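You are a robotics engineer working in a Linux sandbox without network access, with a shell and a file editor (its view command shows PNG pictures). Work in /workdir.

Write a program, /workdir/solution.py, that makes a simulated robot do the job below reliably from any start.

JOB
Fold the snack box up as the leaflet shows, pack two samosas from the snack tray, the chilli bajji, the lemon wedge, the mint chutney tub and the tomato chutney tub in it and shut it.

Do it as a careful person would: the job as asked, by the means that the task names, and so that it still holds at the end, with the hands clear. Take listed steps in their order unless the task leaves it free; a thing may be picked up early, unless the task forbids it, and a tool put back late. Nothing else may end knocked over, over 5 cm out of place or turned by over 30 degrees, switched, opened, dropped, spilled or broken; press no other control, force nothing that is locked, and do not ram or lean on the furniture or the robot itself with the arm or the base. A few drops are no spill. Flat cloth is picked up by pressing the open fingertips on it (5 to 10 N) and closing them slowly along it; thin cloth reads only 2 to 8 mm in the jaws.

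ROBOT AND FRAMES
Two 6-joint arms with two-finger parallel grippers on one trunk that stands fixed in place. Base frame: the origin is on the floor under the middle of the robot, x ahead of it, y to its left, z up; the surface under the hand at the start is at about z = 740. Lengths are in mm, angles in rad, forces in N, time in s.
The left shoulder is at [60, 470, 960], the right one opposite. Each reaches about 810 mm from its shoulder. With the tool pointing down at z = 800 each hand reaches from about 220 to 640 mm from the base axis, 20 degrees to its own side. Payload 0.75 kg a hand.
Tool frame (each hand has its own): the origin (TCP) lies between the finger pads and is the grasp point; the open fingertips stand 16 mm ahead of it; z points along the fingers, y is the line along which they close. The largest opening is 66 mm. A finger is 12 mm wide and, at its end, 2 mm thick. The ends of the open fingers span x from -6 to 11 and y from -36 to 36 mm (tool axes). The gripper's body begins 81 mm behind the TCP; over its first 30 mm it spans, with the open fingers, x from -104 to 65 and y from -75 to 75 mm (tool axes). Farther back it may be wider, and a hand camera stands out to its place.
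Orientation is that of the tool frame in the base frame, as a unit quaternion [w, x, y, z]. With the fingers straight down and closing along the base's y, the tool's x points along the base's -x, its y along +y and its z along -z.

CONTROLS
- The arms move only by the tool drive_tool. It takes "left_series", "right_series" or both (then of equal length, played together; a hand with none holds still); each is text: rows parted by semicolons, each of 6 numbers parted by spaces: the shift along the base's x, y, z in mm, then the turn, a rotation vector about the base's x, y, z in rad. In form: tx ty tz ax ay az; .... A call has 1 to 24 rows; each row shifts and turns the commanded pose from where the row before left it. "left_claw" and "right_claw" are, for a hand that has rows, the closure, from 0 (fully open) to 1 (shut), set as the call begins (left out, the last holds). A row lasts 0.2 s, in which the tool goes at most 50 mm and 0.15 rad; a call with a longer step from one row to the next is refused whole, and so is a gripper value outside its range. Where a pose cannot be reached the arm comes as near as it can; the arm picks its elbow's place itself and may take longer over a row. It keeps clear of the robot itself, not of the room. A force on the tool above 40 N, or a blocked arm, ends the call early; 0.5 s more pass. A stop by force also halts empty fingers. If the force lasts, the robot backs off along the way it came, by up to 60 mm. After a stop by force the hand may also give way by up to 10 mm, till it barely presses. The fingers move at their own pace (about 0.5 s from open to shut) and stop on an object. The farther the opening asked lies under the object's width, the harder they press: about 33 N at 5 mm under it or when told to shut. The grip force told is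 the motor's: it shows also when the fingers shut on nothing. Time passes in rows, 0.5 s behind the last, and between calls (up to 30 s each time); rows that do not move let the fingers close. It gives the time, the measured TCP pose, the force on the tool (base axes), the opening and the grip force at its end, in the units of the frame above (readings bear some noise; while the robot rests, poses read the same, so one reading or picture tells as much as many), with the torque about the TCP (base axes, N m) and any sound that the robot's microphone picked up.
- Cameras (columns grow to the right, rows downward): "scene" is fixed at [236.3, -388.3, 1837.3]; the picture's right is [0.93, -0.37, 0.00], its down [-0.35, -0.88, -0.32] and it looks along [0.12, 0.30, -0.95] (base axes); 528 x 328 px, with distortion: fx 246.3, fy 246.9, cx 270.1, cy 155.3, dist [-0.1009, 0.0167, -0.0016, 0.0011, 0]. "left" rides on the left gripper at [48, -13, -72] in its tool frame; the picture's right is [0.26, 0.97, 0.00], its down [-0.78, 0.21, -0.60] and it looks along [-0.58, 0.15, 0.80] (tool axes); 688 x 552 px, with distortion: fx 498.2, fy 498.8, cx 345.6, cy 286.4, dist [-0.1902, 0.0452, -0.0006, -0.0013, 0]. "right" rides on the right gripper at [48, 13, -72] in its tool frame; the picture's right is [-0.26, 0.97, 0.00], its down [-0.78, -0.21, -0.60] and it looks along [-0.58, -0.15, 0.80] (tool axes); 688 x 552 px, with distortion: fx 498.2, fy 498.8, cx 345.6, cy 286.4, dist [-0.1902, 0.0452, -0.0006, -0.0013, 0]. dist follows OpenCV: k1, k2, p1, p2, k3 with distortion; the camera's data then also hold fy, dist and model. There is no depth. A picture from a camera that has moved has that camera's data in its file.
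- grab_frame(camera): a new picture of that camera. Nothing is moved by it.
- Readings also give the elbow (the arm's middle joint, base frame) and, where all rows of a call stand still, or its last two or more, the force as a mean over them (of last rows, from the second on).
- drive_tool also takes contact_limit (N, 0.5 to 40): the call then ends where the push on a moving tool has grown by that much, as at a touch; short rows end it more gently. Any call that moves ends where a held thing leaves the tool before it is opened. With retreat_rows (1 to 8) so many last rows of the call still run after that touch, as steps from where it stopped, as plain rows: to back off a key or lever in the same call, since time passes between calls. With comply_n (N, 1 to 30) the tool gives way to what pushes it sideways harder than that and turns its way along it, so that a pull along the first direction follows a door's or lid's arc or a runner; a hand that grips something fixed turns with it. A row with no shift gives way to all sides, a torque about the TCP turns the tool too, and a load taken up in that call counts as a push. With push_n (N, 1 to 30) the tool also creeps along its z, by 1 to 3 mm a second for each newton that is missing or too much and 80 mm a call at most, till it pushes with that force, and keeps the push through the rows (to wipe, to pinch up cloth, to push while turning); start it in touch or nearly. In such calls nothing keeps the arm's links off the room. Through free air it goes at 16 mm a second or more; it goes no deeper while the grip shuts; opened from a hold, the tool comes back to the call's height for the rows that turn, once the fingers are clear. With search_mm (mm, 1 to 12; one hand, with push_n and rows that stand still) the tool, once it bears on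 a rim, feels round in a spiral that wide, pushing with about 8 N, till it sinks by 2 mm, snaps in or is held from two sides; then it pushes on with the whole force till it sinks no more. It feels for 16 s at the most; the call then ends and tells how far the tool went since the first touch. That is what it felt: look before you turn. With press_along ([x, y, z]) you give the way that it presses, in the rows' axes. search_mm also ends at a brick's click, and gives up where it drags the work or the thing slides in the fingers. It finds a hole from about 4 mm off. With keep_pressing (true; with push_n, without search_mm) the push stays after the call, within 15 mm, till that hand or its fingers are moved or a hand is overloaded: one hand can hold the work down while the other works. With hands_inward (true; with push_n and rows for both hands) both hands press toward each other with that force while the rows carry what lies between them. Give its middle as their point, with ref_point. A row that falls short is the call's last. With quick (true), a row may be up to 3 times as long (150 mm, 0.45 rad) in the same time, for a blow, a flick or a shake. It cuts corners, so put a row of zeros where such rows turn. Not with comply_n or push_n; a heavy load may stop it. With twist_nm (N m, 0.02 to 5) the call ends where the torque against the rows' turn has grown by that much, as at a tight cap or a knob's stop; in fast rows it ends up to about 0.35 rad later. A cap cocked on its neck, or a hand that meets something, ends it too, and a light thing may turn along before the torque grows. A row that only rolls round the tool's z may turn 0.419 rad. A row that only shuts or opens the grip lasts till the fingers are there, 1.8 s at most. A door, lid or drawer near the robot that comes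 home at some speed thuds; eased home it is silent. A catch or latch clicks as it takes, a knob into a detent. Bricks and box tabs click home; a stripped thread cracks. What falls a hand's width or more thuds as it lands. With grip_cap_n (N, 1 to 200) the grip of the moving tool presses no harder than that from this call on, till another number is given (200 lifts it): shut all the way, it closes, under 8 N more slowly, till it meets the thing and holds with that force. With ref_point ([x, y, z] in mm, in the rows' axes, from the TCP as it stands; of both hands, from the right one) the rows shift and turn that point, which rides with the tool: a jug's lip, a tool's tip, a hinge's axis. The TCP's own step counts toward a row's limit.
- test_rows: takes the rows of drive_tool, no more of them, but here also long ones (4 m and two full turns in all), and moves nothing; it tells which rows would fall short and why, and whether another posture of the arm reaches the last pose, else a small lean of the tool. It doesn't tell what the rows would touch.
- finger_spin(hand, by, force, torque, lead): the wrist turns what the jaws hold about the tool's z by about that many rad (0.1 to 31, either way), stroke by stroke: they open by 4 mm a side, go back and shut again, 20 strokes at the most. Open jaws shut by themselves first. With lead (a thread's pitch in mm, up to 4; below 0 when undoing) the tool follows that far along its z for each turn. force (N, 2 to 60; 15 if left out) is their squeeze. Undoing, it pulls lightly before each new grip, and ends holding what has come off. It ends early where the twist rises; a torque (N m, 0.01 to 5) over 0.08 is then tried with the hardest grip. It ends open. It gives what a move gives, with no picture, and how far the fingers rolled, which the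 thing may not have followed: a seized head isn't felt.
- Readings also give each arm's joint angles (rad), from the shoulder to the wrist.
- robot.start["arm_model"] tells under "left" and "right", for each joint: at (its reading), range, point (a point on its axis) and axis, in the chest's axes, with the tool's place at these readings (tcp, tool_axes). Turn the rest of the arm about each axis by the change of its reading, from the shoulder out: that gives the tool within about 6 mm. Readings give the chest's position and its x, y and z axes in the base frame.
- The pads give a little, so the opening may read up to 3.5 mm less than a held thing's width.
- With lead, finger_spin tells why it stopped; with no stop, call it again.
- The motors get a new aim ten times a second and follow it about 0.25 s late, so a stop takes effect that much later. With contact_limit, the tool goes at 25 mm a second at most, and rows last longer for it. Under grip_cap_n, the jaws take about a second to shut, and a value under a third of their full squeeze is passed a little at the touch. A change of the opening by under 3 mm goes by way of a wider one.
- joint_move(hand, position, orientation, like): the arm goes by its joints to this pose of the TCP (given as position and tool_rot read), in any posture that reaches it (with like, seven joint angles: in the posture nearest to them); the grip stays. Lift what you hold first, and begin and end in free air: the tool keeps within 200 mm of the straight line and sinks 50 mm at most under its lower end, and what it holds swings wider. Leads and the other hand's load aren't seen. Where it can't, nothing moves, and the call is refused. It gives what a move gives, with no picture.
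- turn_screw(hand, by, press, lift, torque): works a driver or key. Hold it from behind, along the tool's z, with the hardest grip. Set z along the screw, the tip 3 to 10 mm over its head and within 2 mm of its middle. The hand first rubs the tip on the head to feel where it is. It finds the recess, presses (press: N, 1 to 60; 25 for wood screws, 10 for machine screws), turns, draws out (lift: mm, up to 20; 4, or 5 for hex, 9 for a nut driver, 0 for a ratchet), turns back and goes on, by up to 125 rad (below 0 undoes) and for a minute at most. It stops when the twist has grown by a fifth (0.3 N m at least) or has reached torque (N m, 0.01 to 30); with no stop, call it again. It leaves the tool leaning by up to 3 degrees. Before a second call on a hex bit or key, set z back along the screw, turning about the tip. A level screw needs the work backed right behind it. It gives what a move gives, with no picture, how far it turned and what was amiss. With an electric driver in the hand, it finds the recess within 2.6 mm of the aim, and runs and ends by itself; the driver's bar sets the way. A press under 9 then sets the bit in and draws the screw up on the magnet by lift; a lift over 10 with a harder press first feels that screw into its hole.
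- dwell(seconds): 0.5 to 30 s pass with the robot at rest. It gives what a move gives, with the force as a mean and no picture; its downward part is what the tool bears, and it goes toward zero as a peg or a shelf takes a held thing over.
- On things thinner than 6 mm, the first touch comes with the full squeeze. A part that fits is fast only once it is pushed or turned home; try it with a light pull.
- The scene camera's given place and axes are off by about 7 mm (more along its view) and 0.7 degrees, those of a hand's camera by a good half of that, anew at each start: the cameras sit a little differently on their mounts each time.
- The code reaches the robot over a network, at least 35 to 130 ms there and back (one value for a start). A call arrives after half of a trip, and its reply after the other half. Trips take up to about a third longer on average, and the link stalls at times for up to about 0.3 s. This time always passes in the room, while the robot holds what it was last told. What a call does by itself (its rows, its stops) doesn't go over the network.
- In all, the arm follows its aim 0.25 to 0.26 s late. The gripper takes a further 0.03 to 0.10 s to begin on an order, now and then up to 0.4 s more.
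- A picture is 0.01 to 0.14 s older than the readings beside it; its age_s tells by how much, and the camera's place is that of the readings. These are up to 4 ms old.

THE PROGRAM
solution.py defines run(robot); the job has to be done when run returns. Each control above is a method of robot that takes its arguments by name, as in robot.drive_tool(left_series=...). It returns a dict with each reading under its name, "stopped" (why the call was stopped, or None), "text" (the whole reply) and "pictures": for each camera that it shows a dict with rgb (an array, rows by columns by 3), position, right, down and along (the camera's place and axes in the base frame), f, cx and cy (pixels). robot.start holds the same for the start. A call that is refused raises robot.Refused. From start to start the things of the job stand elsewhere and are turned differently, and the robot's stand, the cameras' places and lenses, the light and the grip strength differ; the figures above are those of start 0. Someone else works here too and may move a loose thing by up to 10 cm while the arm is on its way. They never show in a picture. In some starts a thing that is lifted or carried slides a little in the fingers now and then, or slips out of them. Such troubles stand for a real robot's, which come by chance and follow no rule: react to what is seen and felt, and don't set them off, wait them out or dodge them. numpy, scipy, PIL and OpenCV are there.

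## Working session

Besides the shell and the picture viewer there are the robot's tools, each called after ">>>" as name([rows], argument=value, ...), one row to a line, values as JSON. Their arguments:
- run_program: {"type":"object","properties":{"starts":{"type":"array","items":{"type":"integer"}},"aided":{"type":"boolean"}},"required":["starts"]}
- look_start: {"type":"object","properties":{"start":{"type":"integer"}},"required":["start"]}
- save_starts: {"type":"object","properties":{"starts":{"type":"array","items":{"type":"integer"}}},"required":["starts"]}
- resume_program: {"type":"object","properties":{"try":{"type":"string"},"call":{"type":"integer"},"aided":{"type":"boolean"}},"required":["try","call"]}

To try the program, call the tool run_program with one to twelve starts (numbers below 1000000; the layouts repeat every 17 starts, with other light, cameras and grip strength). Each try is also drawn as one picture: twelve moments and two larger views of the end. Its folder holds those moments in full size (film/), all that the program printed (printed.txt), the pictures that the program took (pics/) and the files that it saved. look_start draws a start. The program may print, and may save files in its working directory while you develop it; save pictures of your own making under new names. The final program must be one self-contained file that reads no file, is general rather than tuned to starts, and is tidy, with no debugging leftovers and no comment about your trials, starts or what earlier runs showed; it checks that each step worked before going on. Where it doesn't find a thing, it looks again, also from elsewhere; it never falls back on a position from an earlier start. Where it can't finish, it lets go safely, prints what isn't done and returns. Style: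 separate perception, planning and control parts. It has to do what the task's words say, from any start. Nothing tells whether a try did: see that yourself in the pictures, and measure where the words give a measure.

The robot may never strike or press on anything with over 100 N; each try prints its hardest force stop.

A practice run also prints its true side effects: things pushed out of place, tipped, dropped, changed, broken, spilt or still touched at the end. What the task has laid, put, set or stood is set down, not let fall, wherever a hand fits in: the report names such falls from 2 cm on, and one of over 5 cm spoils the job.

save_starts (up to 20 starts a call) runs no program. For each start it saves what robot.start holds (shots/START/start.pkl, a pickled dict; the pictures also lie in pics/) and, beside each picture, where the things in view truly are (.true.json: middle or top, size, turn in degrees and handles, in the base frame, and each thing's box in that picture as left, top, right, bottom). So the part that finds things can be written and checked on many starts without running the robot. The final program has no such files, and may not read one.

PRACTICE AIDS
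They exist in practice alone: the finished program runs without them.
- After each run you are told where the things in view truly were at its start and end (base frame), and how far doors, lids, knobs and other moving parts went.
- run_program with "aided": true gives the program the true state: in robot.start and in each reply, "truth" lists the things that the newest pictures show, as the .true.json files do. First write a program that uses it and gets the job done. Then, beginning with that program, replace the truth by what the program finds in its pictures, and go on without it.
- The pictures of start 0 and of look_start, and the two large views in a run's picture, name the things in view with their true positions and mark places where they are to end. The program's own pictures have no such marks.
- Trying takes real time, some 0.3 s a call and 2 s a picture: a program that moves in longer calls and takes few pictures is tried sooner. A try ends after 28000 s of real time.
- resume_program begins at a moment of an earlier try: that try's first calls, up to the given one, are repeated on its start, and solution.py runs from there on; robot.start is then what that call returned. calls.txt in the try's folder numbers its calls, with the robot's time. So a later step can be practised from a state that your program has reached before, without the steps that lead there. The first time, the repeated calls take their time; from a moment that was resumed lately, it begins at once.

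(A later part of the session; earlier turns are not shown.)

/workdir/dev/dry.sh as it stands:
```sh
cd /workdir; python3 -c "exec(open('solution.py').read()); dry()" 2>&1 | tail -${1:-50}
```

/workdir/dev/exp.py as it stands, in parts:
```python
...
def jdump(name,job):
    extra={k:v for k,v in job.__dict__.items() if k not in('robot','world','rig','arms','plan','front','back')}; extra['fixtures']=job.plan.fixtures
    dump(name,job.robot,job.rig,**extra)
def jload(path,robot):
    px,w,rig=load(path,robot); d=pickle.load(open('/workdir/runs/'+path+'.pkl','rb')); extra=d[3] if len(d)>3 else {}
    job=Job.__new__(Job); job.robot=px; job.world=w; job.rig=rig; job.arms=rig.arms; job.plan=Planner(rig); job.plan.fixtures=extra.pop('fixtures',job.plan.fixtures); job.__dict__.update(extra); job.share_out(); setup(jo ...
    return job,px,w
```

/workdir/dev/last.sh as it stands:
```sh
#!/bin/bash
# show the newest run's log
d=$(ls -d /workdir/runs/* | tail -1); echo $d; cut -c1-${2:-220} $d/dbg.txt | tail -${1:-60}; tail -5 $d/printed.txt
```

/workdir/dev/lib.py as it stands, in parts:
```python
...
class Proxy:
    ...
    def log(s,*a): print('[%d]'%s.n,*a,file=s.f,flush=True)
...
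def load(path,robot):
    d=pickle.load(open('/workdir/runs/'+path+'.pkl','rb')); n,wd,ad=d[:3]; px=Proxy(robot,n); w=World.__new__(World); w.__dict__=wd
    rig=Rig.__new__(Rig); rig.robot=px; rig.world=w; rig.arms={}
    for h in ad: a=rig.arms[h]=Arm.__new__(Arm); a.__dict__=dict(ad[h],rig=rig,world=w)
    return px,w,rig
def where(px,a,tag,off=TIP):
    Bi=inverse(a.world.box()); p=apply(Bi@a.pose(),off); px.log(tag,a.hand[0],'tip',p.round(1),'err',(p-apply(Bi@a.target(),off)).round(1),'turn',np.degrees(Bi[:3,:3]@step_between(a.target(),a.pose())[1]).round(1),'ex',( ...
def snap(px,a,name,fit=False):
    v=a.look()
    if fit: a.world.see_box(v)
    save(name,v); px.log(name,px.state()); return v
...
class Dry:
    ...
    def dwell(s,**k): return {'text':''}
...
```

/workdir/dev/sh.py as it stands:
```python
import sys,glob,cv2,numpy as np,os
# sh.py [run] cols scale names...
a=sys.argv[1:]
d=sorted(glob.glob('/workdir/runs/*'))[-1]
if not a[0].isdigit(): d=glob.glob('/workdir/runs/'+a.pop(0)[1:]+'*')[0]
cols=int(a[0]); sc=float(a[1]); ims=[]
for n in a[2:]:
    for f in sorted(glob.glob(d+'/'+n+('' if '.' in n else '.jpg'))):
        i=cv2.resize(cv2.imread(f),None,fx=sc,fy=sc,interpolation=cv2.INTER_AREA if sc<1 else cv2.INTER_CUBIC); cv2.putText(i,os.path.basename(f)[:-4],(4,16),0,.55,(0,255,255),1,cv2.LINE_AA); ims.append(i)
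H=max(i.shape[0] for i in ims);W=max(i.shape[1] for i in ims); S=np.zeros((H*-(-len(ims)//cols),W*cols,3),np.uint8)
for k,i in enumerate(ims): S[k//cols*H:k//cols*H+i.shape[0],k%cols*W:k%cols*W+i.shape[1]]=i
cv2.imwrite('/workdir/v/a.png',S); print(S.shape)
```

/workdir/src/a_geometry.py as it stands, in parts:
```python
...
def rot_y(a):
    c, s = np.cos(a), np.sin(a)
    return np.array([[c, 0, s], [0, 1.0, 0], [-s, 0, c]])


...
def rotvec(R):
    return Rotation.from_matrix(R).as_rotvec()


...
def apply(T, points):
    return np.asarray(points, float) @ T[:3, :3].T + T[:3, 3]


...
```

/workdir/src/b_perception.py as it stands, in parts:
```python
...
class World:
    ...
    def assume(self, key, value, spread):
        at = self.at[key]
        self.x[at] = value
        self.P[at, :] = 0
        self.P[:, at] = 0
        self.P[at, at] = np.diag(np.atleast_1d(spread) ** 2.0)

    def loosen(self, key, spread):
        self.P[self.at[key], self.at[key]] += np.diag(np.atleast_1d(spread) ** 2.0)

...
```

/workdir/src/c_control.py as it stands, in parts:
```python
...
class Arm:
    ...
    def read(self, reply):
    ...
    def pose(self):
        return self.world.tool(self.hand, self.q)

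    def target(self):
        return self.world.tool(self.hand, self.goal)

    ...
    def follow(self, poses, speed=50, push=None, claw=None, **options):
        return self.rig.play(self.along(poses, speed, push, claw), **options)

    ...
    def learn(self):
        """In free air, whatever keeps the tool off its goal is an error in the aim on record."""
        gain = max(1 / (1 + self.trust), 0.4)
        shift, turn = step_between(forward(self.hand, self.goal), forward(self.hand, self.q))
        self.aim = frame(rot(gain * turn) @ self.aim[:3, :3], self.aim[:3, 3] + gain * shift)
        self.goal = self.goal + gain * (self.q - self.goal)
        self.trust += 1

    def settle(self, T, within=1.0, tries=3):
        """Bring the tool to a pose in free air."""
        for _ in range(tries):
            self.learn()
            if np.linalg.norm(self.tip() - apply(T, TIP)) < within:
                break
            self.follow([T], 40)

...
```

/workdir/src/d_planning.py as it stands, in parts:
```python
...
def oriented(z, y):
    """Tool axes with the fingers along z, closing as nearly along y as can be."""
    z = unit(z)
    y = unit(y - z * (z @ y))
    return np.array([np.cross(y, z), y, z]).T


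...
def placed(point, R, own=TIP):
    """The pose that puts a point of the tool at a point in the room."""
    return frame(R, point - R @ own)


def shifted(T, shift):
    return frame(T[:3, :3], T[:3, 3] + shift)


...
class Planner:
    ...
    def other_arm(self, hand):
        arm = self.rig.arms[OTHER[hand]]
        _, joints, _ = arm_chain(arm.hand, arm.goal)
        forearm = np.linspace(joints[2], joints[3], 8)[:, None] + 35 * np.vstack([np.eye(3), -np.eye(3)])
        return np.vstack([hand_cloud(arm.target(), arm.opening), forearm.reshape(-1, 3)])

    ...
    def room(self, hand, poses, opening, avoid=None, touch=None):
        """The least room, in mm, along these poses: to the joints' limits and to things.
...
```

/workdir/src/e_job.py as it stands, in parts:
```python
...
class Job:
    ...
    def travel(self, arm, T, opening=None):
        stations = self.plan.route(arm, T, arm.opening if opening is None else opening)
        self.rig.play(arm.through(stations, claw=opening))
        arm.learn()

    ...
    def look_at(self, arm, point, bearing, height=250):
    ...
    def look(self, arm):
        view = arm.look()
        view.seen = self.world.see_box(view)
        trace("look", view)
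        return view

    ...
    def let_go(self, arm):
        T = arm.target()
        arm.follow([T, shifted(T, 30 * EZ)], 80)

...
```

```bash
cd /workdir; dev/last.sh 60 450 | sed 's/Lbackear=-0.[56]//; s/Rbackear=-6..//; s/box \[.*tilt 0//; s/turn \[[^]]*\]//; s/back=0..//' | grep -v '\[\]$'
```

```text
/workdir/runs/029_start8
[178] (90, 7, 6) l tip [53.5  2.3 90.9] err [-3.2  2.3 -0.9]  ex [0.4 1.3 1.5] w 65.9 sq 0.5
[179] a5  |  inner=6.0 walltop=6.9 front=89.4 Rfrontear=89.5 Lfrontear=89.7  Rside=81.4
[180] (93, 20, 12) l tip [35.1  2.4 83.7] err [-5.1  2.4 -0.5]  ex [-0.5  3.2 -0.6] w 65.9 sq 0.2
[181] a6  |  inner=12.6 walltop=17.6 front=94.3 Rfrontear=124.4 Lfrontear=109.4  Rside=80.6
[182] (93, 42, 11) l tip [24.4  2.7 74.3] err [-4.6  2.7  0. ]  ex [-0.6  1.1 -3.7] w 65.9 sq 0.5
[183] a7  |  inner=12.9 walltop=37.0 front=94.6 Rfrontear=125.9 Lfrontear=112.2  Rside=80.1
[184] (84, 50, 11) l tip [36.8  2.1 71.2] err [-0.3  2.1 -3.5]  ex [-0.5 -0.3 -4. ] w 65.9 sq 1.1
[185] a8  | inner=8.9  walltop=34.1 front=92.5 Rfrontear=103.9  Rside=80.1 Lside=76.7
[186] (85, 70, 11) l tip [35.4 -0.5 63.1] err [ 6.2 -0.5  1.3]  ex [-1.1 -1.2 -8.7] w 65.9 sq 0.3
[187] a9  | inner=10.9  walltop=46.5 front=93.3 Rfrontear=109.1  Lside=77.6 Rside=80.0
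[188] (87, 90, 11) l tip [32.3 -0.9 55.6] err [ 6.7 -0.9  9.1]  ex [ -4.3  -4.6 -17.7] w 65.9 sq 0.3
[189] a10  | inner=13.9  walltop=61.9 front=93.1 Rfrontear=111.7  Lside=81.7 Rside=81.7
[190] (87, 92, 22) l tip [32.1 -1.  54. ] err [ 4.9 -1.  15.2]  ex [ -4.7  -7.1 -26.5] w 65.9 sq 0.6
[191] a11  | inner=14.1  walltop=66.2 front=92.5 Rfrontear=112.6  Lside=83.1 Rside=83.2
[192] (87, 92, 40) l tip [32.3 -1.  53.1] err [ 0.2 -1.  23.7]  ex [ -5.5  -8.  -30.8] w 65.9 sq 0.4
[193] a12  | inner=14.4  walltop=69.1 front=92.2 Rfrontear=113.1  Lside=84.3 Rside=84.3
[197] c  |  inner=1.5 walltop=47.7 front=52.1  Lfrontear=84.6 Rfrontear=85.5 Rside=84.4
[197] checkpoint loose
[199] (84, 72, 42) l tip [103.9   0.6  72. ] err [-1.1  0.6 -0. ]  ex [0.3 0.8 0. ] w 41.8 sq 0.0
[200] b0  | inner=2.0 walltop=56.6  front=76.7 Rfrontear=87.4  Rside=83.9 Lside=79.7
[201] (63, 58, 42) l tip [83.8  0.6 59.1] err [-0.2  0.6  1.1]  ex [ 0.4  0.2 -3.5] w 41.8 sq 0.1
[202] b1  | walltop=69.0 inner=6.2  front=90.2 Rfrontear=98.0  Rside=84.8 Lside=83.3
[203] (61, 44, 42) l tip [85.3  0.8 46.3] err [3.3 0.8 2.3]  ex [ 1.1 -1.1 -9. ] w 42.1 sq 0.4
[204] b2  | walltop=93.2 inner=9.5 front=86.7  Rfrontear=91.7  Rside=89.8 Lside=91.0
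[205] (64, 33, 42) l tip [85.6  0.5 43. ] err [ 0.6  0.5 10. ]  ex [ -1.3  -4.8 -20.2] w 41.5 sq 0.0
[206] b3  | walltop=94.3 inner=14.1 front=86.6  Rfrontear=90.6  Rside=90.1 Lside=91.7
[207] (71, 25, 42) l tip [86.1  0.3 40.9] err [-5.9  0.3 15.9]  ex [ -2.   -6.8 -25.9] w 41.6 sq 0.1
[208] b4  | walltop=92.1 inner=21.5 front=86.7  Rfrontear=89.4  Rside=89.2 Lside=91.7
[209] (74, 23, 30) l tip [81.6  0.4 38.4] err [-7.4  0.4 15.4]  ex [  0.3  -5.2 -23.4] w 30.1 sq 0.6
[210] b5  | walltop=89.4 inner=32.0 front=86.7  Rfrontear=89.3  Rside=89.1 Lside=91.7
[211] (80, 19, 22) l tip [86.9  0.3 23.6] err [-4.1  0.3  4.6]  ex [ 3.7 -1.1 -9.7] w 23.0 sq 3.3
[212] b6  | walltop=97.4 front=88.7 inner=61.3  Rfrontear=89.5  Rside=90.0 Lside=90.0
[213] (86, 16, 14) l tip [85.3  0.6 23.7] err [-7.7  0.6  7.7]  ex [  3.1  -1.6 -11.5] w 18.0 sq 20.2
[214] b7  | walltop=96.4 inner=62.7 front=88.7  Rfrontear=89.5  Rside=90.0 Lside=90.0
[215] (88.2, 15, 10) l tip [85.3  0.5 23.8] err [-7.9  0.5  8.8]  ex [  0.6  -2.4 -13.1] w 17.6 sq 32.9
[216] b8  | walltop=95.3 inner=64.2 front=88.7  Rfrontear=89.5  Rside=90.0 Lside=89.9
[216] ['stopped', 'text', 't', 'left_position', 'left_tool_rot', 'left_contact_force', 'left_ft_torque', 'left_gripper_width', 'left_grip_force', 'left_joint angles', 'left_elbow', 'right_position', 'right_tool_rot', 'right_contact_force', 'right_ft_torque', 'right_gripper_width', 'right_grip_force', 'right_joint angles', 'right_elbow', "left joints allow a turn about the tool's z of", 'chest position', 'chest axes', 'truth', 'pictures']
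[220] d  |  inner=36.3 walltop=55.1 front=52.4 Rfrontear=85.5  Rside=84.4 Lside=80.2
[220] checkpoint front
```

```bash
cd /workdir; python3 dev/sh.py 2 0.9 b5 b6 b8 d; grep -A12 '"snack box inner wall"\|"snack box wall top"\|"snack box front wall"' shots/1/*scene*.true.json shots/1/pics/*scene*.true.json 2>/dev/null | head -5; python3 - <<'E'
import json,glob
f=[x for x in glob.glob('/workdir/shots/1/**/*.true.json',recursive=True)]
print(f)
for x in f:
    d=json.load(open(x)); d=d['things'] if isinstance(d,dict) else d
    for t in d:
        if any(k in t['name'] for k in ('inner','top','front wall')) or t['name']=='snack box': print({k:v for k,v in t.items() if k not in('box',)})
    break
E
```

```text
(994, 1238, 3)
shots/1/pics/000_scene.true.json:{"time_s": 0.0, "things": [{"name": "snack box", "centre": [469.0, 71.0, 741.0], "size": [193.0, 193.0, 3.0], "yaw": -179.0, "tilt": 0, "foot_top_z": [740.0, 743.0], "box": [235, 103, 315, 182]}, {"name": "samosa", "centre": [437.0, 501.0, 762.0], "size": [57.0, 52.0, 37.0], "yaw": 178.0, "tilt": 0, "foot_top_z": [744.0, 781.0], "box": [123, 105, 143, 118]}, {"name": "snack box inside", "top": [469.0, 70.0, 743.0], "size": [166.0, 156.0], "yaw": -179.0}, {"name": "samosa", "centre": [504.0, 510.0, 762.0], "size": [57.0, 52.0, 37.0], "yaw": 118.0, "tilt": 0, "foot_top_z": [744.0, 781.0]}, {"name": "chilli bajji", "centre": [371.0, 423.0, 756.0], "size": [88.0, 28.0, 25.0], "yaw": -152.0, "tilt": 0, "foot_top_z": [744.0, 769.0], "box": [146, 125, 156, 157]}, {"name": "lemon wedge", "centre": [340.0, 472.0, 755.0], "size": [56.0, 23.0, 23.0], "yaw": -142.0, "tilt": 0, "foot_top_z": [744.0, 767.0], "box": [126, 137, 137, 155]}, {"name": "mint chutney tub", "centre": [467.0, -361.0, 755.0], "size": [50.0, 50.0, 31.0], "yaw":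 55.0, "tilt": 0, "foot_top_z": [740.0, 771.0], "box": [413, 172, 432, 189]}, {"name": "tomato chutney tub", "centre": [414.0, -472.0, 755.0], "size": [50.0, 50.0, 31.0], "yaw": 47.0, "tilt": 0, "foot_top_z": [740.0, 771.0], "box": [446, 200, 466, 218]}, {"name": "snack tray", "centre": [415.0, 479.0, 746.0], "size": [140.0, 270.0, 12.0], "yaw": 118.0, "tilt": 0, "foot_top_z": [740.0, 752.0], "box": [115, 75, 168, 168]}, {"name": "snack box inner wall", "centre": [465.0, 246.0, 741.0], "handles": [[464.0, 262.0, 741.0]], "moves": "turns", "axis": [1.0, 0.02, 0.0], "pivot": [465.0, 223.0, 741.0], "now": 0.0, "shut_open": [90.0, 0.0], "box": [202, 96, 235, 159]}, {"name": "snack box wall top", "centre": [465.0, 220.0, 741.0], "moves": "turns", "axis": [1.0, 0.02, 0.0], "pivot": [465.0, 216.0, 741.0], "now": -0.0, "shut_open": [90.0, 0.0], "box": [217, 100, 237, 159]}, {"name": "snack box front wall", "centre": [466.0, 192.0, 741.0], "moves": "turns", "axis": [1.0, 0.02, 0.0], "pivot": [467.0, 168.0, 741.0], "now": -0.0, "shut_open": [90.0, 0.0], "box": [218, 99, 253, 164]}, {"name": "snack box right front ear", "centre": [345.0, 191.0, 741.0], "handles": [[349.0, 214.0, 741.0]], "moves": "turns", "axis": [1.0, 0.02, 0.0], "pivot": [345.0, 162.0, 741.0], "now": -0.0, "shut_open": [90.0, 0.0], "box": [213, 161, 236, 180]}, {"name": "snack box left front ear", "centre": [586.0, 197.0, 741.0], "handles": [[576.0, 219.0, 741.0]], "moves": "turns", "axis": [1.0, 0.02, 0.0], "pivot": [588.0, 168.0, 741.0], "now": -0.0, "shut_open": [90.0, 0.0], "box": [235, 86, 257, 103]}, {"name": "snack box right side", "centre": [348.0, 69.0, 741.0], "moves": "turns", "axis": [-0.02, 1.0, 0.0], "pivot": [372.0, 69.0, 741.0], "now": 0.0, "shut_open": [90.0, 0.0], "box": [231, 164, 299, 197]}, {"name":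 "snack box left side", "centre": [590.0, 74.0, 741.0], "moves": "turns", "axis": [0.02, -1.0, 0.0], "pivot": [565.0, 74.0, 741.0], "now": 0.0, "shut_open": [90.0, 0.0], "box": [254, 88, 318, 118]}]}
['/workdir/shots/1/pics/000_scene.true.json', '/workdir/shots/1/pics/000_right.true.json', '/workdir/shots/1/pics/000_left.true.json']
{'name': 'snack box', 'centre': [469.0, 71.0, 741.0], 'size': [193.0, 193.0, 3.0], 'yaw': -179.0, 'tilt': 0, 'foot_top_z': [740.0, 743.0]}
{'name': 'snack box inner wall', 'centre': [465.0, 246.0, 741.0], 'handles': [[464.0, 262.0, 741.0]], 'moves': 'turns', 'axis': [1.0, 0.02, 0.0], 'pivot': [465.0, 223.0, 741.0], 'now': 0.0, 'shut_open': [90.0, 0.0]}
{'name': 'snack box wall top', 'centre': [465.0, 220.0, 741.0], 'moves': 'turns', 'axis': [1.0, 0.02, 0.0], 'pivot': [465.0, 216.0, 741.0], 'now': -0.0, 'shut_open': [90.0, 0.0]}
{'name': 'snack box front wall', 'centre': [466.0, 192.0, 741.0], 'moves': 'turns', 'axis': [1.0, 0.02, 0.0], 'pivot': [467.0, 168.0, 741.0], 'now': -0.0, 'shut_open': [90.0, 0.0]}
```

View /workdir/v/a.png

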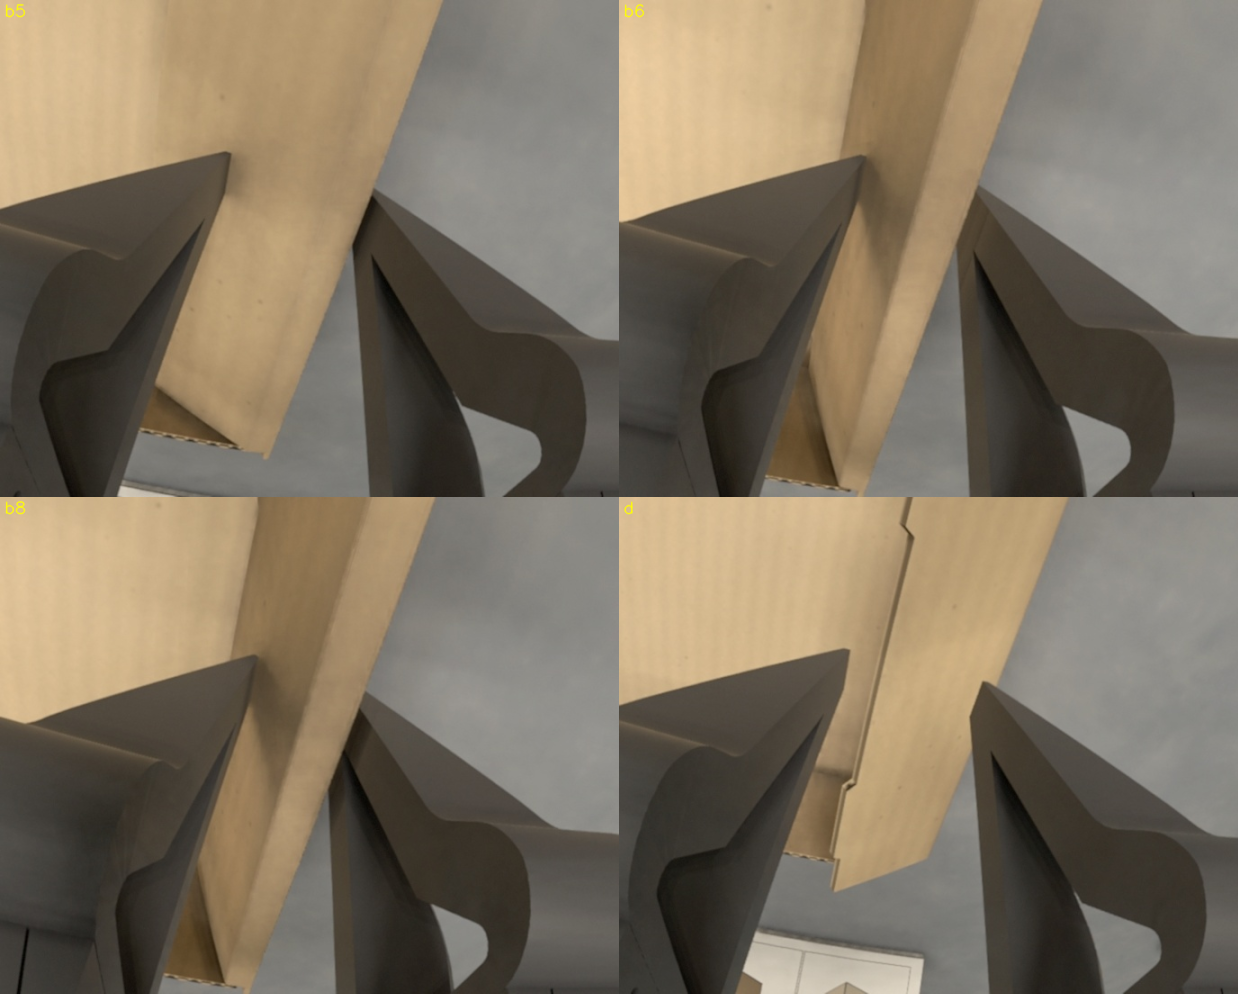

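```bash
cd /workdir; cat > solution.py <<'E'
exec(open('/workdir/dev/exp.py').read())
def run(robot):
    job,px,w=jload('029_start8/loose',robot); L,R=job.arms['left'],job.arms['right']
    B=w.box(); Rb=B[:3,:3]; R.follow([R.target()],push=[0,0,-22])
    f=min((1,-1),key=lambda f:np.linalg.norm(rotvec(Rb@oriented(-EZ,f*EX)@L.pose()[:3,:3].T)))
    def P(x,z,op,b): return B@placed(vec(x,0,z),rot_y(-rad(b))@oriented(-EZ,f*EX),TIP-[0,f*op/2,0])
    L.follow([P(135,110,52,0),P(135,78,52,0)],80,claw=52); L.learn()
    steps=[(84,76,52,0,-1,-1),(57,62,52,0,0,-3),(54,50,52,0,2,-6),(55,38,52,0,2,-12),(61,27,46,0,3,-9),(67,20,36,6,3,-5),(74,15,28,10,3,-1),(82,14,20,12,2,3),(86.5,14,15,12,0,3),(86.5,14,14,12,0,0),(86.5,12,14,12,0,-10)]
    for k,(x,z,op,b,fx,fz) in enumerate(steps):
        L.follow([P(x,z,op,b)],40,push=Rb@[fx,0,fz],claw=op if op>14 else 0); where(px,L,str((x,z,op)),TIP-[0,f*L.opening/2,0]); snap(px,L,'b%d'%k)
        if k==6: jdump('ride',job)
    px.dwell(seconds=3); L.follow([L.target()],claw=30); L.follow([shifted(L.target(),70*EZ)],80); snap(px,L,'d'); jdump('front',job)
E
cat > dev/lg.sh <<'E'
/workdir/dev/last.sh ${1:-60} 450 | sed -E 's/[LR]backear=-[0-9.]*//g; s/box \[.*tilt 0//; s/turn \[[^]]*\]//; s/back=0\..//; s/  +/ /g' | cut -c1-${2:-200}
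E
chmod +x dev/lg.sh; dev/dry.sh | grep '<<\|rror'
```

```text
(no output)
```

>>> resume_program(try="029_start8", call=197, aided=true)

```text
start 8: the program ran to its end; ended at 525 s after 28 calls; force stops 0; side effects: snack box is still touched; picture: runs/030_start8/film.png
truly, at the start (base frame, mm): snack box middle [422.0, 31.0, 741.0], turned 177.0 degrees; samosa middle [569.0, 425.0, 762.0], turned 92.0 degrees; snack box inside top [422.0, 29.0, 743.0], turned 177.0 degrees; samosa middle [505.0, 446.0, 762.0], turned 152.0 degrees; chilli bajji middle [412.0, 405.0, 756.0], turned -178.0 degrees; lemon wedge middle [405.0, 462.0, 755.0], turned -168.0 degrees; mint chutney tub middle [642.0, -427.0, 755.0], turned 151.0 degrees; tomato chutney tub middle [315.0, -388.0, 755.0], turned 179.0 degrees; snack box right back ear middle [295.0, -83.0, 741.0], turned to 0.0 degrees (shut 90.0, open 0.0); snack box back wall middle [415.0, -90.0, 741.0], turned to -0.0 degrees (shut 90.0, open 0.0); snack box right lid wing middle [298.0, -203.0, 741.0], turned to 0.0 degrees (shut 90.0, open 0.0); snack box lid middle [409.0, -205.0, 741.0], turned to 0.0 degrees (shut 90.0, open 0.0); snack box right side middle [301.0, 37.0, 741.0], turned to 0.0 degrees (shut 90.0, open 0.0); snack box left back ear middle [536.0, -96.0, 741.0], turned to 0.0 degrees (shut 90.0, open 0.0); snack box left lid wing middle [520.0, -214.0, 741.0], turned to 0.0 degrees (shut 90.0, open 0.0); snack box left side middle [542.0, 24.0, 741.0], turned to 0.0 degrees (shut 90.0, open 0.0)
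truly, at the end (base frame, mm): snack box middle [387.0, 29.0, 741.0], turned 177.0 degrees; samosa middle [569.0, 425.0, 762.0], turned 92.0 degrees; snack box inside top [387.0, 27.0, 743.0], turned 177.0 degrees; samosa middle [505.0, 446.0, 762.0], turned 152.0 degrees; chilli bajji middle [412.0, 405.0, 756.0], turned -178.0 degrees; lemon wedge middle [405.0, 462.0, 755.0], turned -168.0 degrees; mint chutney tub middle [642.0, -427.0, 755.0], turned 151.0 degrees; tomato chutney tub middle [315.0, -388.0, 755.0], turned 179.0 degrees; snack box back wall middle [381.0, -92.0, 741.0], turned to 0.2 degrees (shut 90.0, open 0.0); snack box wall top middle [391.0, 122.0, 791.0], turned to 69.6 degrees (shut 90.0, open 0.0); snack box inner wall middle [391.0, 119.0, 768.0], turned to 108.6 degrees (shut 90.0, open 0.0); snack box front wall middle [391.0, 126.0, 766.0], turned to 89.8 degrees (shut 90.0, open 0.0); snack box right front ear middle [323.0, 125.0, 766.0], turned to 89.6 degrees (shut 90.0, open 0.0); snack box right back ear middle [282.0, -86.0, 765.0], turned to -6.0 degrees (shut 90.0, open 0.0); snack box left back ear middle [479.0, -95.0, 765.0], turned to -0.5 degrees (shut 90.0, open 0.0); snack box right side middle [290.0, 33.0, 766.0], turned to 89.2 degrees (shut 90.0, open 0.0)
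truly, parts that move: snack box right back ear turns from 90 (shut) to 0 (open) degrees: 0 at the start, -6 to 0 on the way, -6 at the end; snack box back wall turns from 90 (shut) to 0 (open) degrees: -0 at the start, -0 to 0.8 on the way, 0.2 at the end; snack box right lid wing turns from 90 (shut) to 0 (open) degrees: 0 at the start, 0 to 0 on the way, 0 at the end; snack box lid turns from 90 (shut) to 0 (open) degrees: 0 at the start, 0 to 0 on the way, 0 at the end; snack box right side turns from 90 (shut) to 0 (open) degrees: 0 at the start, 0 to 89.2 on the way, 89.2 at the end; snack box left back ear turns from 90 (shut) to 0 (open) degrees: 0 at the start, -0.6 to 0 on the way, -0.5 at the end; snack box left lid wing turns from 90 (shut) to 0 (open) degrees: 0 at the start, 0 to 0 on the way, 0 at the end; snack box left side turns from 90 (shut) to 0 (open) degrees: 0 at the start, 0 to 0 on the way, 0 at the end
```

```bash
cd /workdir; dev/lg.sh
```

```text
/workdir/runs/030_start8
[200] (84, 76, 52) l tip [82.4 1.4 75.9] err [-1.6 1.4 -0.1] ex [-0.6 -0.4 -0.9] w 51.9 sq 0.0
[201] b0 | inner=1.8 walltop=56.1 front=75.0 Rfrontear=87.2 Lfrontear=86.1 
[202] (57, 62, 52) l tip [58.8 0.9 61.7] err [ 1.7 0.9 -0.3] ex [-0.4 -0.2 -3. ] w 51.9 sq 0.1
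[203] b1 | walltop=66.6 inner=5.3 front=90.8 Rfrontear=98.9 Lfrontear=104.2 
[204] (54, 50, 52) l tip [57.8 0.8 49.5] err [ 3.8 0.8 -0.5] ex [ 0.9 -0.3 -6.1] w 51.9 sq 0.4
[205] b2 | walltop=84.9 inner=8.9 front=89.1 Rfrontear=95.9 Lfrontear=102.6 
[206] (55, 38, 52) l tip [59.5 0.5 40.1] err [4.3 0.5 2.1] ex [ -0.9 -1.7 -15.9] w 51.5 sq 0.0
[207] b3 | walltop=94.1 inner=16.3 front=88.5 Rfrontear=91.5 Lfrontear=97.1 
[208] (61, 27, 46) l tip [64.7 0.4 24.7] err [ 3.7 0.4 -2.3] ex [ 1.1 -0.9 -8.6] w 45.9 sq 1.2
[209] b4 | walltop=97.6 front=88.9 inner=42.7 Lfrontear=90.3 Rfrontear=90.6 
[210] (67, 20, 36) l tip [67.8 0.7 19.4] err [ 0.8 0.7 -0.6] ex [ 3. 0.1 -4.4] w 36.1 sq 0.8
[211] b5 | inner=52.2 walltop=97.1 front=88.6 Rfrontear=89.6 Lfrontear=89.5 
[212] (74, 15, 28) l tip [70.6 0.4 18. ] err [-2.9 0.4 3.1] ex [ 3.4 -0.4 -3.9] w 28.9 sq 0.7
[213] b6 | inner=57.4 walltop=97.4 front=88.6 Lfrontear=89.5 Rfrontear=89.5 
[213] checkpoint ride
[214] (82, 14, 20) l tip [73.4 0.4 18.3] err [-7.1 0.4 4.6] ex [ 3.9 -0.4 -0.2] w 23.0 sq 18.3
[215] b7 | inner=67.2 walltop=91.4 front=90.5 Lfrontear=90.2 Rfrontear=90.0 
[216] (86.5, 14, 15) l tip [77.6 0. 21.7] err [-7.4 0. 8.1] ex [ 1.3 -0.8 -3.8] w 18.1 sq 18.5
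[217] b8 box [386.0, 29.0, 742.0] 178.0 tilt 1 | inner=89.1 walltop=77.0 front=90.6 Lfrontear=92.0 Rfrontear=92.0 
[218] (86.5, 14, 14) l tip [84.8 -0.9 20.8] err [-3.3 -0.9 6.5] ex [ 0.6 -0.2 -5.3] w 10.8 sq 30.6
[219] b9 | inner=110.3 walltop=69.7 front=90.5 Lfrontear=90.0 Rfrontear=90.0 
[220] (86.5, 12, 14) l tip [84.6 -1. 20.6] err [-3.4 -1. 8.3] ex [ -0. -0.8 -17.4] w 10.9 sq 30.6
[221] b10 | inner=110.1 walltop=69.9 front=90.5 Lfrontear=90.0 Rfrontear=90.0 
[225] d | walltop=69.6 inner=108.7 front=89.8 Rfrontear=89.6 Lfrontear=89.6 
[225] checkpoint front
```

```bash
cd /workdir; cat > solution.py <<'E'
exec(open('/workdir/dev/exp.py').read())
def run(robot):
    job,px,w=jload('030_start8/front',robot); L,R=job.arms['left'],job.arms['right']
    for n,a in zip(['front','top','inner','side+','side-','front ear+','front ear-'],[90,70,109,89,89,90,90]): w.assume(n,rad(a),rad(1))
    w.loosen('box',[3,3,.02]); job.look(L)
    B=w.box(); Rb=B[:3,:3]
    f=min((1,-1),key=lambda f:np.linalg.norm(rotvec(Rb@oriented(-EZ,f*EX)@L.pose()[:3,:3].T)))
    P=lambda x,z: B@placed(vec(x,0,z),oriented(-EZ,f*EX))
    L.follow([P(91.5,62)],60,claw=0); L.learn(); snap(px,L,'a')
    for F in (5,10,15,20,26):
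        L.follow([P(91.5,51)],30,push=-F*EZ); where(px,L,'F%d'%F); snap(px,L,'b%d'%F); px.log([(k,v) for k,v in px.last.items() if 'sound' in k])
    px.dwell(seconds=5); job.let_go(L); snap(px,L,'c'); px.dwell(seconds=20); job.look_at(L,apply(B,[80,0,20]),rad(90),200); jdump('front',job)
E
dev/dry.sh | grep '<<\|rror'
```

```text
(no output)
```

>>> resume_program(try="030_start8", call=225, aided=true)

```text
start 8: the program ran to its end; ended at 566 s after 19 calls; force stops 0; side effects: snack box is still touched; picture: runs/031_start8/film.png
truly, at the start (base frame, mm): snack box middle [422.0, 31.0, 741.0], turned 177.0 degrees; samosa middle [569.0, 425.0, 762.0], turned 92.0 degrees; snack box inside top [422.0, 29.0, 743.0], turned 177.0 degrees; samosa middle [505.0, 446.0, 762.0], turned 152.0 degrees; chilli bajji middle [412.0, 405.0, 756.0], turned -178.0 degrees; lemon wedge middle [405.0, 462.0, 755.0], turned -168.0 degrees; mint chutney tub middle [642.0, -427.0, 755.0], turned 151.0 degrees; tomato chutney tub middle [315.0, -388.0, 755.0], turned 179.0 degrees; snack box right back ear middle [295.0, -83.0, 741.0], turned to 0.0 degrees (shut 90.0, open 0.0); snack box back wall middle [415.0, -90.0, 741.0], turned to -0.0 degrees (shut 90.0, open 0.0); snack box right lid wing middle [298.0, -203.0, 741.0], turned to 0.0 degrees (shut 90.0, open 0.0); snack box lid middle [409.0, -205.0, 741.0], turned to 0.0 degrees (shut 90.0, open 0.0); snack box right side middle [301.0, 37.0, 741.0], turned to 0.0 degrees (shut 90.0, open 0.0); snack box left back ear middle [536.0, -96.0, 741.0], turned to 0.0 degrees (shut 90.0, open 0.0); snack box left lid wing middle [520.0, -214.0, 741.0], turned to 0.0 degrees (shut 90.0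, open 0.0); snack box left side middle [542.0, 24.0, 741.0], turned to 0.0 degrees (shut 90.0, open 0.0)
truly, at the end (base frame, mm): snack box middle [387.0, 29.0, 741.0], turned 177.0 degrees; samosa middle [569.0, 425.0, 762.0], turned 92.0 degrees; snack box inside top [387.0, 28.0, 743.0], turned 177.0 degrees; samosa middle [505.0, 446.0, 762.0], turned 152.0 degrees; chilli bajji middle [412.0, 405.0, 756.0], turned -178.0 degrees; lemon wedge middle [405.0, 462.0, 755.0], turned -168.0 degrees; mint chutney tub middle [642.0, -427.0, 755.0], turned 151.0 degrees; tomato chutney tub middle [315.0, -388.0, 755.0], turned 179.0 degrees; snack box back wall middle [381.0, -91.0, 741.0], turned to 0.2 degrees (shut 90.0, open 0.0); snack box right back ear middle [282.0, -86.0, 765.0], turned to -6.0 degrees (shut 90.0, open 0.0); snack box left back ear middle [479.0, -95.0, 765.0], turned to -0.5 degrees (shut 90.0, open 0.0); snack box wall top middle [391.0, 123.0, 791.0], turned to 69.9 degrees (shut 90.0, open 0.0); snack box right side middle [290.0, 34.0, 766.0], turned to 88.3 degrees (shut 90.0, open 0.0); snack box inner wall middle [391.0, 118.0, 768.0], turned to 106.9 degrees (shut 90.0, open 0.0); snack box left side middle [484.0, 25.0, 766.0], turned to 88.3 degrees (shut 90.0, open 0.0); snack box front wall middle [391.0, 126.0, 766.0], turned to 89.6 degrees (shut 90.0, open 0.0)
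truly, parts that move: snack box right back ear turns from 90 (shut) to 0 (open) degrees: 0 at the start, -6 to 0 on the way, -6 at the end; snack box back wall turns from 90 (shut) to 0 (open) degrees: -0 at the start, -0 to 0.8 on the way, 0.2 at the end; snack box right lid wing turns from 90 (shut) to 0 (open) degrees: 0 at the start, 0 to 0 on the way, 0 at the end; snack box lid turns from 90 (shut) to 0 (open) degrees: 0 at the start, 0 to 0 on the way, 0 at the end; snack box right side turns from 90 (shut) to 0 (open) degrees: 0 at the start, 0 to 89.2 on the way, 88.3 at the end; snack box left back ear turns from 90 (shut) to 0 (open) degrees: 0 at the start, -0.6 to 0 on the way, -0.5 at the end; snack box left lid wing turns from 90 (shut) to 0 (open) degrees: 0 at the start, 0 to 0 on the way, 0 at the end; snack box left side turns from 90 (shut) to 0 (open) degrees: 0 at the start, 0 to 88.3 on the way, 88.3 at the end
```

```bash
cd /workdir; dev/lg.sh 60 300; python3 dev/sh.py 2 0.9 a b26 c 24?
```

```text
/workdir/runs/031_start8
[226] look left 226 [4 0] err [1. 0.5] 1.5 | front=90.0 top=70.0 inner=109.0 side+=89.0 frontear+=90.0 backear+=-6.0 side-=89.0 frontear-=89.9 | | walltop=69.6 inner=108.6 front=89.8 Rfrontear=89.6 Rside=89.2
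[228] a | walltop=69.6 inner=108.6 front=89.8 Rfrontear=89.6 Rside=89.2
[229] F5 l tip [93.4 1.5 48.8] err [ 1.9 1.5 -2.2] ex [ 0.2 0. -2.9] w 0.1 sq 25.8
[230] b5 | walltop=69.6 inner=108.5 front=89.8 Rfrontear=89.6 Rside=89.2
[230] []
[231] F10 l tip [93.4 1.5 48.6] err [ 1.9 1.5 -2.4] ex [ 0.2 0.4 -7.4] w 0.1 sq 25.9
[232] b10 | walltop=69.7 inner=108.4 front=89.7 Rfrontear=89.6 Rside=89.1
[232] []
[233] F15 l tip [93.4 1.5 48.6] err [ 1.9 1.5 -2.4] ex [ 0.2 0.4 -12.4] w 0.1 sq 25.4
[234] b15 | walltop=69.7 inner=108.4 front=89.7 Rfrontear=89.6 Rside=89.1
[234] []
[235] F20 l tip [93.4 1.5 48.4] err [ 1.9 1.5 -2.6] ex [ 0.2 0.4 -17.2] w 0.1 sq 25.4
[236] b20 | walltop=69.8 inner=108.3 front=89.7 Rfrontear=89.6 Rside=89.1
[236] []
[237] F26 l tip [93.3 1.7 48.2] err [ 1.8 1.7 -2.8] ex [ 0.4 0.5 -22.9] w 0.1 sq 25.7
[238] b26 | walltop=69.8 inner=108.2 front=89.7 Rfrontear=89.6 Rside=89.1
[238] []
[241] c | walltop=69.8 inner=107.8 front=89.7 Rfrontear=89.6 Rside=88.9
[244] look left 244 [26 16] err [ 1.4 -0.3] 1.4 | front=90.0 top=69.9 inner=108.9 side+=89.2 frontear+=90.0 backear+=-6.0 side-=88.9 frontear-=89.8 | | walltop=69.9 Rside=88.3 inner=106.9 Lside=88.3 front=89.6
[244] checkpoint front
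(994, 1238, 3)
```

```bash
cd /workdir; cat > solution.py <<'E'
exec(open('/workdir/dev/exp.py').read())
def run(robot):
    job,px,w=jload('031_start8/front',robot); L,R=job.arms['left'],job.arms['right']
    B=w.box(); Rb=B[:3,:3]; f=1
    f=max((1,-1),key=lambda f:job.plan.room('left',[B@placed(vec(90,0,14),oriented(-EZ,f*EX))],30))
    def P(x,z,op,b=0): return B@placed(vec(x,0,z),rot_y(-rad(b))@oriented(-EZ,f*EX),TIP-[0,f*op/2,0])
    job.travel(L,P(76,70,36),36); snap(px,L,'a'); L.follow([P(78,15,36)],60); L.learn(); R.follow([R.target()],push=Rb@[-5,0,-25]); jdump('in',job)
    for F in (0,3,6,9,12,15,18):
        L.follow([P(87,15,36)],30,push=Rb@[F,0,-F*.4]); where(px,L,'F%d'%F,TIP-[0,f*18,0]); snap(px,L,'b%d'%F)
    px.dwell(seconds=2); snap(px,L,'c'); L.follow([P(80,15,36)],30); snap(px,L,'d'); L.follow([P(78,70,36)],60); px.dwell(seconds=10); snap(px,L,'e'); jdump('front',job)
E
dev/dry.sh | grep '<<\|rror'
```

```text
(no output)
```

>>> resume_program(try="031_start8", call=244, aided=true)

```text
start 8: the program ran to its end; ended at 608 s after 26 calls; force stops 0; side effects: snack box is still touched; picture: runs/032_start8/film.png
truly, at the start (base frame, mm): snack box middle [422.0, 31.0, 741.0], turned 177.0 degrees; samosa middle [569.0, 425.0, 762.0], turned 92.0 degrees; snack box inside top [422.0, 29.0, 743.0], turned 177.0 degrees; samosa middle [505.0, 446.0, 762.0], turned 152.0 degrees; chilli bajji middle [412.0, 405.0, 756.0], turned -178.0 degrees; lemon wedge middle [405.0, 462.0, 755.0], turned -168.0 degrees; mint chutney tub middle [642.0, -427.0, 755.0], turned 151.0 degrees; tomato chutney tub middle [315.0, -388.0, 755.0], turned 179.0 degrees; snack box right back ear middle [295.0, -83.0, 741.0], turned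 to 0.0 degrees (shut 90.0, open 0.0); snack box back wall middle [415.0, -90.0, 741.0], turned to -0.0 degrees (shut 90.0, open 0.0); snack box right lid wing middle [298.0, -203.0, 741.0], turned to 0.0 degrees (shut 90.0, open 0.0); snack box lid middle [409.0, -205.0, 741.0], turned to 0.0 degrees (shut 90.0, open 0.0); snack box right side middle [301.0, 37.0, 741.0], turned to 0.0 degrees (shut 90.0, open 0.0); snack box left back ear middle [536.0, -96.0, 741.0], turned to 0.0 degrees (shut 90.0, open 0.0); snack box left lid wing middle [520.0, -214.0, 741.0], turned to 0.0 degrees (shut 90.0, open 0.0); snack box left side middle [542.0, 24.0, 741.0], turned to 0.0 degrees (shut 90.0, open 0.0)
truly, at the end (base frame, mm): snack box middle [386.0, 30.0, 741.0], turned 178.0 degrees; samosa middle [569.0, 425.0, 762.0], turned 92.0 degrees; snack box inside top [386.0, 28.0, 743.0], turned 178.0 degrees; samosa middle [505.0, 446.0, 762.0], turned 152.0 degrees; chilli bajji middle [412.0, 405.0, 756.0], turned -178.0 degrees; lemon wedge middle [405.0, 462.0, 755.0], turned -168.0 degrees; mint chutney tub middle [642.0, -427.0, 755.0], turned 151.0 degrees; tomato chutney tub middle [315.0, -388.0, 755.0], turned 179.0 degrees; snack box back wall middle [381.0, -91.0, 741.0], turned to 0.2 degrees (shut 90.0, open 0.0); snack box wall top middle [390.0, 123.0, 790.0], turned to 76.0 degrees (shut 90.0, open 0.0); snack box inner wall middle [390.0, 120.0, 768.0], turned to 102.9 degrees (shut 90.0, open 0.0); snack box front wall middle [390.0, 127.0, 766.0], turned to 89.6 degrees (shut 90.0, open 0.0); snack box right front ear middle [322.0, 126.0, 766.0], turned to 89.6 degrees (shut 90.0, open 0.0); snack box right back ear middle [281.0, -86.0, 765.0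], turned to -5.9 degrees (shut 90.0, open 0.0); snack box left back ear middle [478.0, -94.0, 765.0], turned to -0.5 degrees (shut 90.0, open 0.0); snack box right side middle [289.0, 34.0, 766.0], turned to 88.5 degrees (shut 90.0, open 0.0)
truly, parts that move: snack box right back ear turns from 90 (shut) to 0 (open) degrees: 0 at the start, -6 to 0 on the way, -5.9 at the end; snack box back wall turns from 90 (shut) to 0 (open) degrees: -0 at the start, -0 to 0.2 on the way, 0.2 at the end; snack box right lid wing turns from 90 (shut) to 0 (open) degrees: 0 at the start, 0 to 0 on the way, 0 at the end; snack box lid turns from 90 (shut) to 0 (open) degrees: 0 at the start, 0 to 0 on the way, 0 at the end; snack box right side turns from 90 (shut) to 0 (open) degrees: 0 at the start, 0 to 89.2 on the way, 88.5 at the end; snack box left back ear turns from 90 (shut) to 0 (open) degrees: 0 at the start, -0.5 to 0 on the way, -0.5 at the end; snack box left lid wing turns from 90 (shut) to 0 (open) degrees: 0 at the start, 0 to 0 on the way, 0 at the end; snack box left side turns from 90 (shut) to 0 (open) degrees: 0 at the start, 0 to 88.3 on the way, 88.3 at the end
```

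```bash
cd /workdir; dev/lg.sh 60 300
```

```text
/workdir/runs/032_start8
[247] a | walltop=69.9 inner=106.5 front=89.6 Rfrontear=89.6 Rside=88.3
[249] checkpoint in
[250] F0 l tip [81.6 2.5 15.8] err [-5.4 2.5 0.8] ex [ 1.8 -0.5 0.1] w 36.0 sq 1.8
[251] b0 | front=89.6 inner=106.4 walltop=70.0 Rfrontear=89.6 Rside=88.3
[252] F3 l tip [82.1 2.6 15.3] err [-4.9 2.6 0.3] ex [5.3 0.2 0.1] w 36.7 sq 3.5
[253] b3 | front=89.6 inner=106.4 walltop=70.0 Rfrontear=89.6 Rside=88.3
[254] F6 l tip [82.5 2.5 15.1] err [-4.5 2.5 0.1] ex [ 8.2 0.5 -1. ] w 37.2 sq 4.6
[255] b6 | front=89.6 inner=106.4 walltop=70.0 Rfrontear=89.6 Rside=88.3
[256] F9 l tip [83.2 2.8 14.8] err [-3.8 2.8 -0.2] ex [10.7 0.2 -2.4] w 38.3 sq 7.5
[257] b9 | front=89.6 inner=106.8 walltop=70.0 Rfrontear=89.6 Rside=88.3
[258] F12 l tip [84.1 2.5 14.9] err [-2.9 2.5 -0.1] ex [13.2 0.1 -4. ] w 38.1 sq 7.5
[259] b12 | front=89.7 inner=107.5 walltop=70.0 Rfrontear=89.6 Rside=88.3
[260] F15 l tip [86.3 2.7 14.7] err [-0.7 2.7 -0.3] ex [14.1 -1.1 -7.1] w 39.1 sq 9.7
[261] b15 | front=89.9 inner=108.1 walltop=72.1 Rfrontear=89.6 Rside=88.4
[262] F18 l tip [87.3 3.1 14.5] err [ 0.3 3.1 -0.5] ex [16.6 -1.4 -8.5] w 39.4 sq 12.0
[263] b18 | front=89.8 inner=107.1 walltop=73.1 Rfrontear=89.6 Rside=88.5
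[265] c | front=89.7 inner=105.5 walltop=74.8 Rfrontear=89.6 Rside=88.5
[267] d | front=89.6 inner=103.7 walltop=75.2 Rfrontear=89.6 Rside=88.5
[270] e | walltop=76.0 inner=102.9 front=89.6 Rfrontear=89.6 Rside=88.5
[270] checkpoint front
```

```bash
cd /workdir; cat > solution.py <<'E'
exec(open('/workdir/dev/exp.py').read())
def run(robot):
    job,px,w=jload('032_start8/front',robot); L,R=job.arms['left'],job.arms['right']
    B=w.box(); Rb=B[:3,:3]; R.follow([R.target()],push=[0,0,-15])
    f=max((1,-1),key=lambda f:job.plan.room('left',[B@placed(vec(90,0,52),oriented(-EZ,f*EY))],0,job.plan.other_arm('left')))
    P=lambda x,z: B@placed(vec(x,0,z),oriented(-EZ,f*EY))
    job.travel(L,P(89,66),0); L.settle(P(89,66)); snap(px,L,'a')
    for F in (5,10,15,20,26):
        L.follow([P(89,50)],30,push=-F*EZ); where(px,L,'F%d'%F); snap(px,L,'b%d'%F); px.log([(k,v) for k,v in px.last.items() if 'sound' in k])
    px.dwell(seconds=5); snap(px,L,'b99'); job.let_go(L); snap(px,L,'c'); px.dwell(seconds=20); job.look_at(L,apply(B,[80,0,20]),rad(90),200); jdump('front',job)
E
dev/dry.sh | grep '<<\|rror'
```

```text
(no output)
```

>>> resume_program(try="032_start8", call=270, aided=true)

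```text
start 8: the program ran to its end; ended at 661 s after 23 calls; force stops 0; side effects: snack box is still touched; picture: runs/033_start8/film.png
truly, at the start (base frame, mm): snack box middle [422.0, 31.0, 741.0], turned 177.0 degrees; samosa middle [569.0, 425.0, 762.0], turned 92.0 degrees; snack box inside top [422.0, 29.0, 743.0], turned 177.0 degrees; samosa middle [505.0, 446.0, 762.0], turned 152.0 degrees; chilli bajji middle [412.0, 405.0, 756.0], turned -178.0 degrees; lemon wedge middle [405.0, 462.0, 755.0], turned -168.0 degrees; mint chutney tub middle [642.0, -427.0, 755.0], turned 151.0 degrees; tomato chutney tub middle [315.0, -388.0, 755.0], turned 179.0 degrees; snack box right back ear middle [295.0, -83.0, 741.0], turned to 0.0 degrees (shut 90.0, open 0.0); snack box back wall middle [415.0, -90.0, 741.0], turned to -0.0 degrees (shut 90.0, open 0.0); snack box right lid wing middle [298.0, -203.0, 741.0], turned to 0.0 degrees (shut 90.0, open 0.0); snack box lid middle [409.0, -205.0, 741.0], turned to 0.0 degrees (shut 90.0, open 0.0); snack box right side middle [301.0, 37.0, 741.0], turned to 0.0 degrees (shut 90.0, open 0.0); snack box left back ear middle [536.0, -96.0, 741.0], turned to 0.0 degrees (shut 90.0, open 0.0); snack box left lid wing middle [520.0, -214.0, 741.0], turned to 0.0 degrees (shut 90.0, open 0.0); snack box left side middle [542.0, 24.0, 741.0], turned to 0.0 degrees (shut 90.0, open 0.0)
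truly, at the end (base frame, mm): snack box middle [387.0, 31.0, 741.0], turned 178.0 degrees; samosa middle [569.0, 425.0, 762.0], turned 92.0 degrees; snack box inside top [386.0, 29.0, 743.0], turned 178.0 degrees; samosa middle [505.0, 446.0, 762.0], turned 152.0 degrees; chilli bajji middle [412.0, 405.0, 756.0], turned -178.0 degrees; lemon wedge middle [405.0, 462.0, 755.0], turned -168.0 degrees; mint chutney tub middle [642.0, -427.0, 755.0], turned 151.0 degrees; tomato chutney tub middle [315.0, -388.0, 755.0], turned 179.0 degrees; snack box back wall middle [382.0, -90.0, 742.0], turned to 0.2 degrees (shut 90.0, open 0.0); snack box right back ear middle [282.0, -85.0, 765.0], turned to -5.9 degrees (shut 90.0, open 0.0); snack box left back ear middle [479.0, -93.0, 765.0], turned to -0.5 degrees (shut 90.0, open 0.0); snack box wall top middle [390.0, 124.0, 790.0], turned to 90.1 degrees (shut 90.0, open 0.0); snack box right side middle [290.0, 35.0, 766.0], turned to 89.2 degrees (shut 90.0, open 0.0); snack box left side middle [483.0, 27.0, 766.0], turned to 89.2 degrees (shut 90.0, open 0.0); snack box inner wall middle [390.0, 121.0, 766.0], turned to 89.0 degrees (shut 90.0, open 0.0); snack box front wall middle [390.0, 128.0, 766.0], turned to 89.4 degrees (shut 90.0, open 0.0)
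truly, parts that move: snack box right back ear turns from 90 (shut) to 0 (open) degrees: 0 at the start, -6 to 0 on the way, -5.9 at the end; snack box back wall turns from 90 (shut) to 0 (open) degrees: -0 at the start, -0 to 0.3 on the way, 0.2 at the end; snack box right lid wing turns from 90 (shut) to 0 (open) degrees: 0 at the start, 0 to 0 on the way, 0 at the end; snack box lid turns from 90 (shut) to 0 (open) degrees: 0 at the start, 0 to 0 on the way, 0 at the end; snack box right side turns from 90 (shut) to 0 (open) degrees: 0 at the start, 0 to 89.2 on the way, 89.2 at the end; snack box left back ear turns from 90 (shut) to 0 (open) degrees: 0 at the start, -0.5 to 0 on the way, -0.5 at the end; snack box left lid wing turns from 90 (shut) to 0 (open) degrees: 0 at the start, 0 to 0 on the way, 0 at the end; snack box left side turns from 90 (shut) to 0 (open) degrees: 0 at the start, 0 to 89.2 on the way, 89.2 at the end
```

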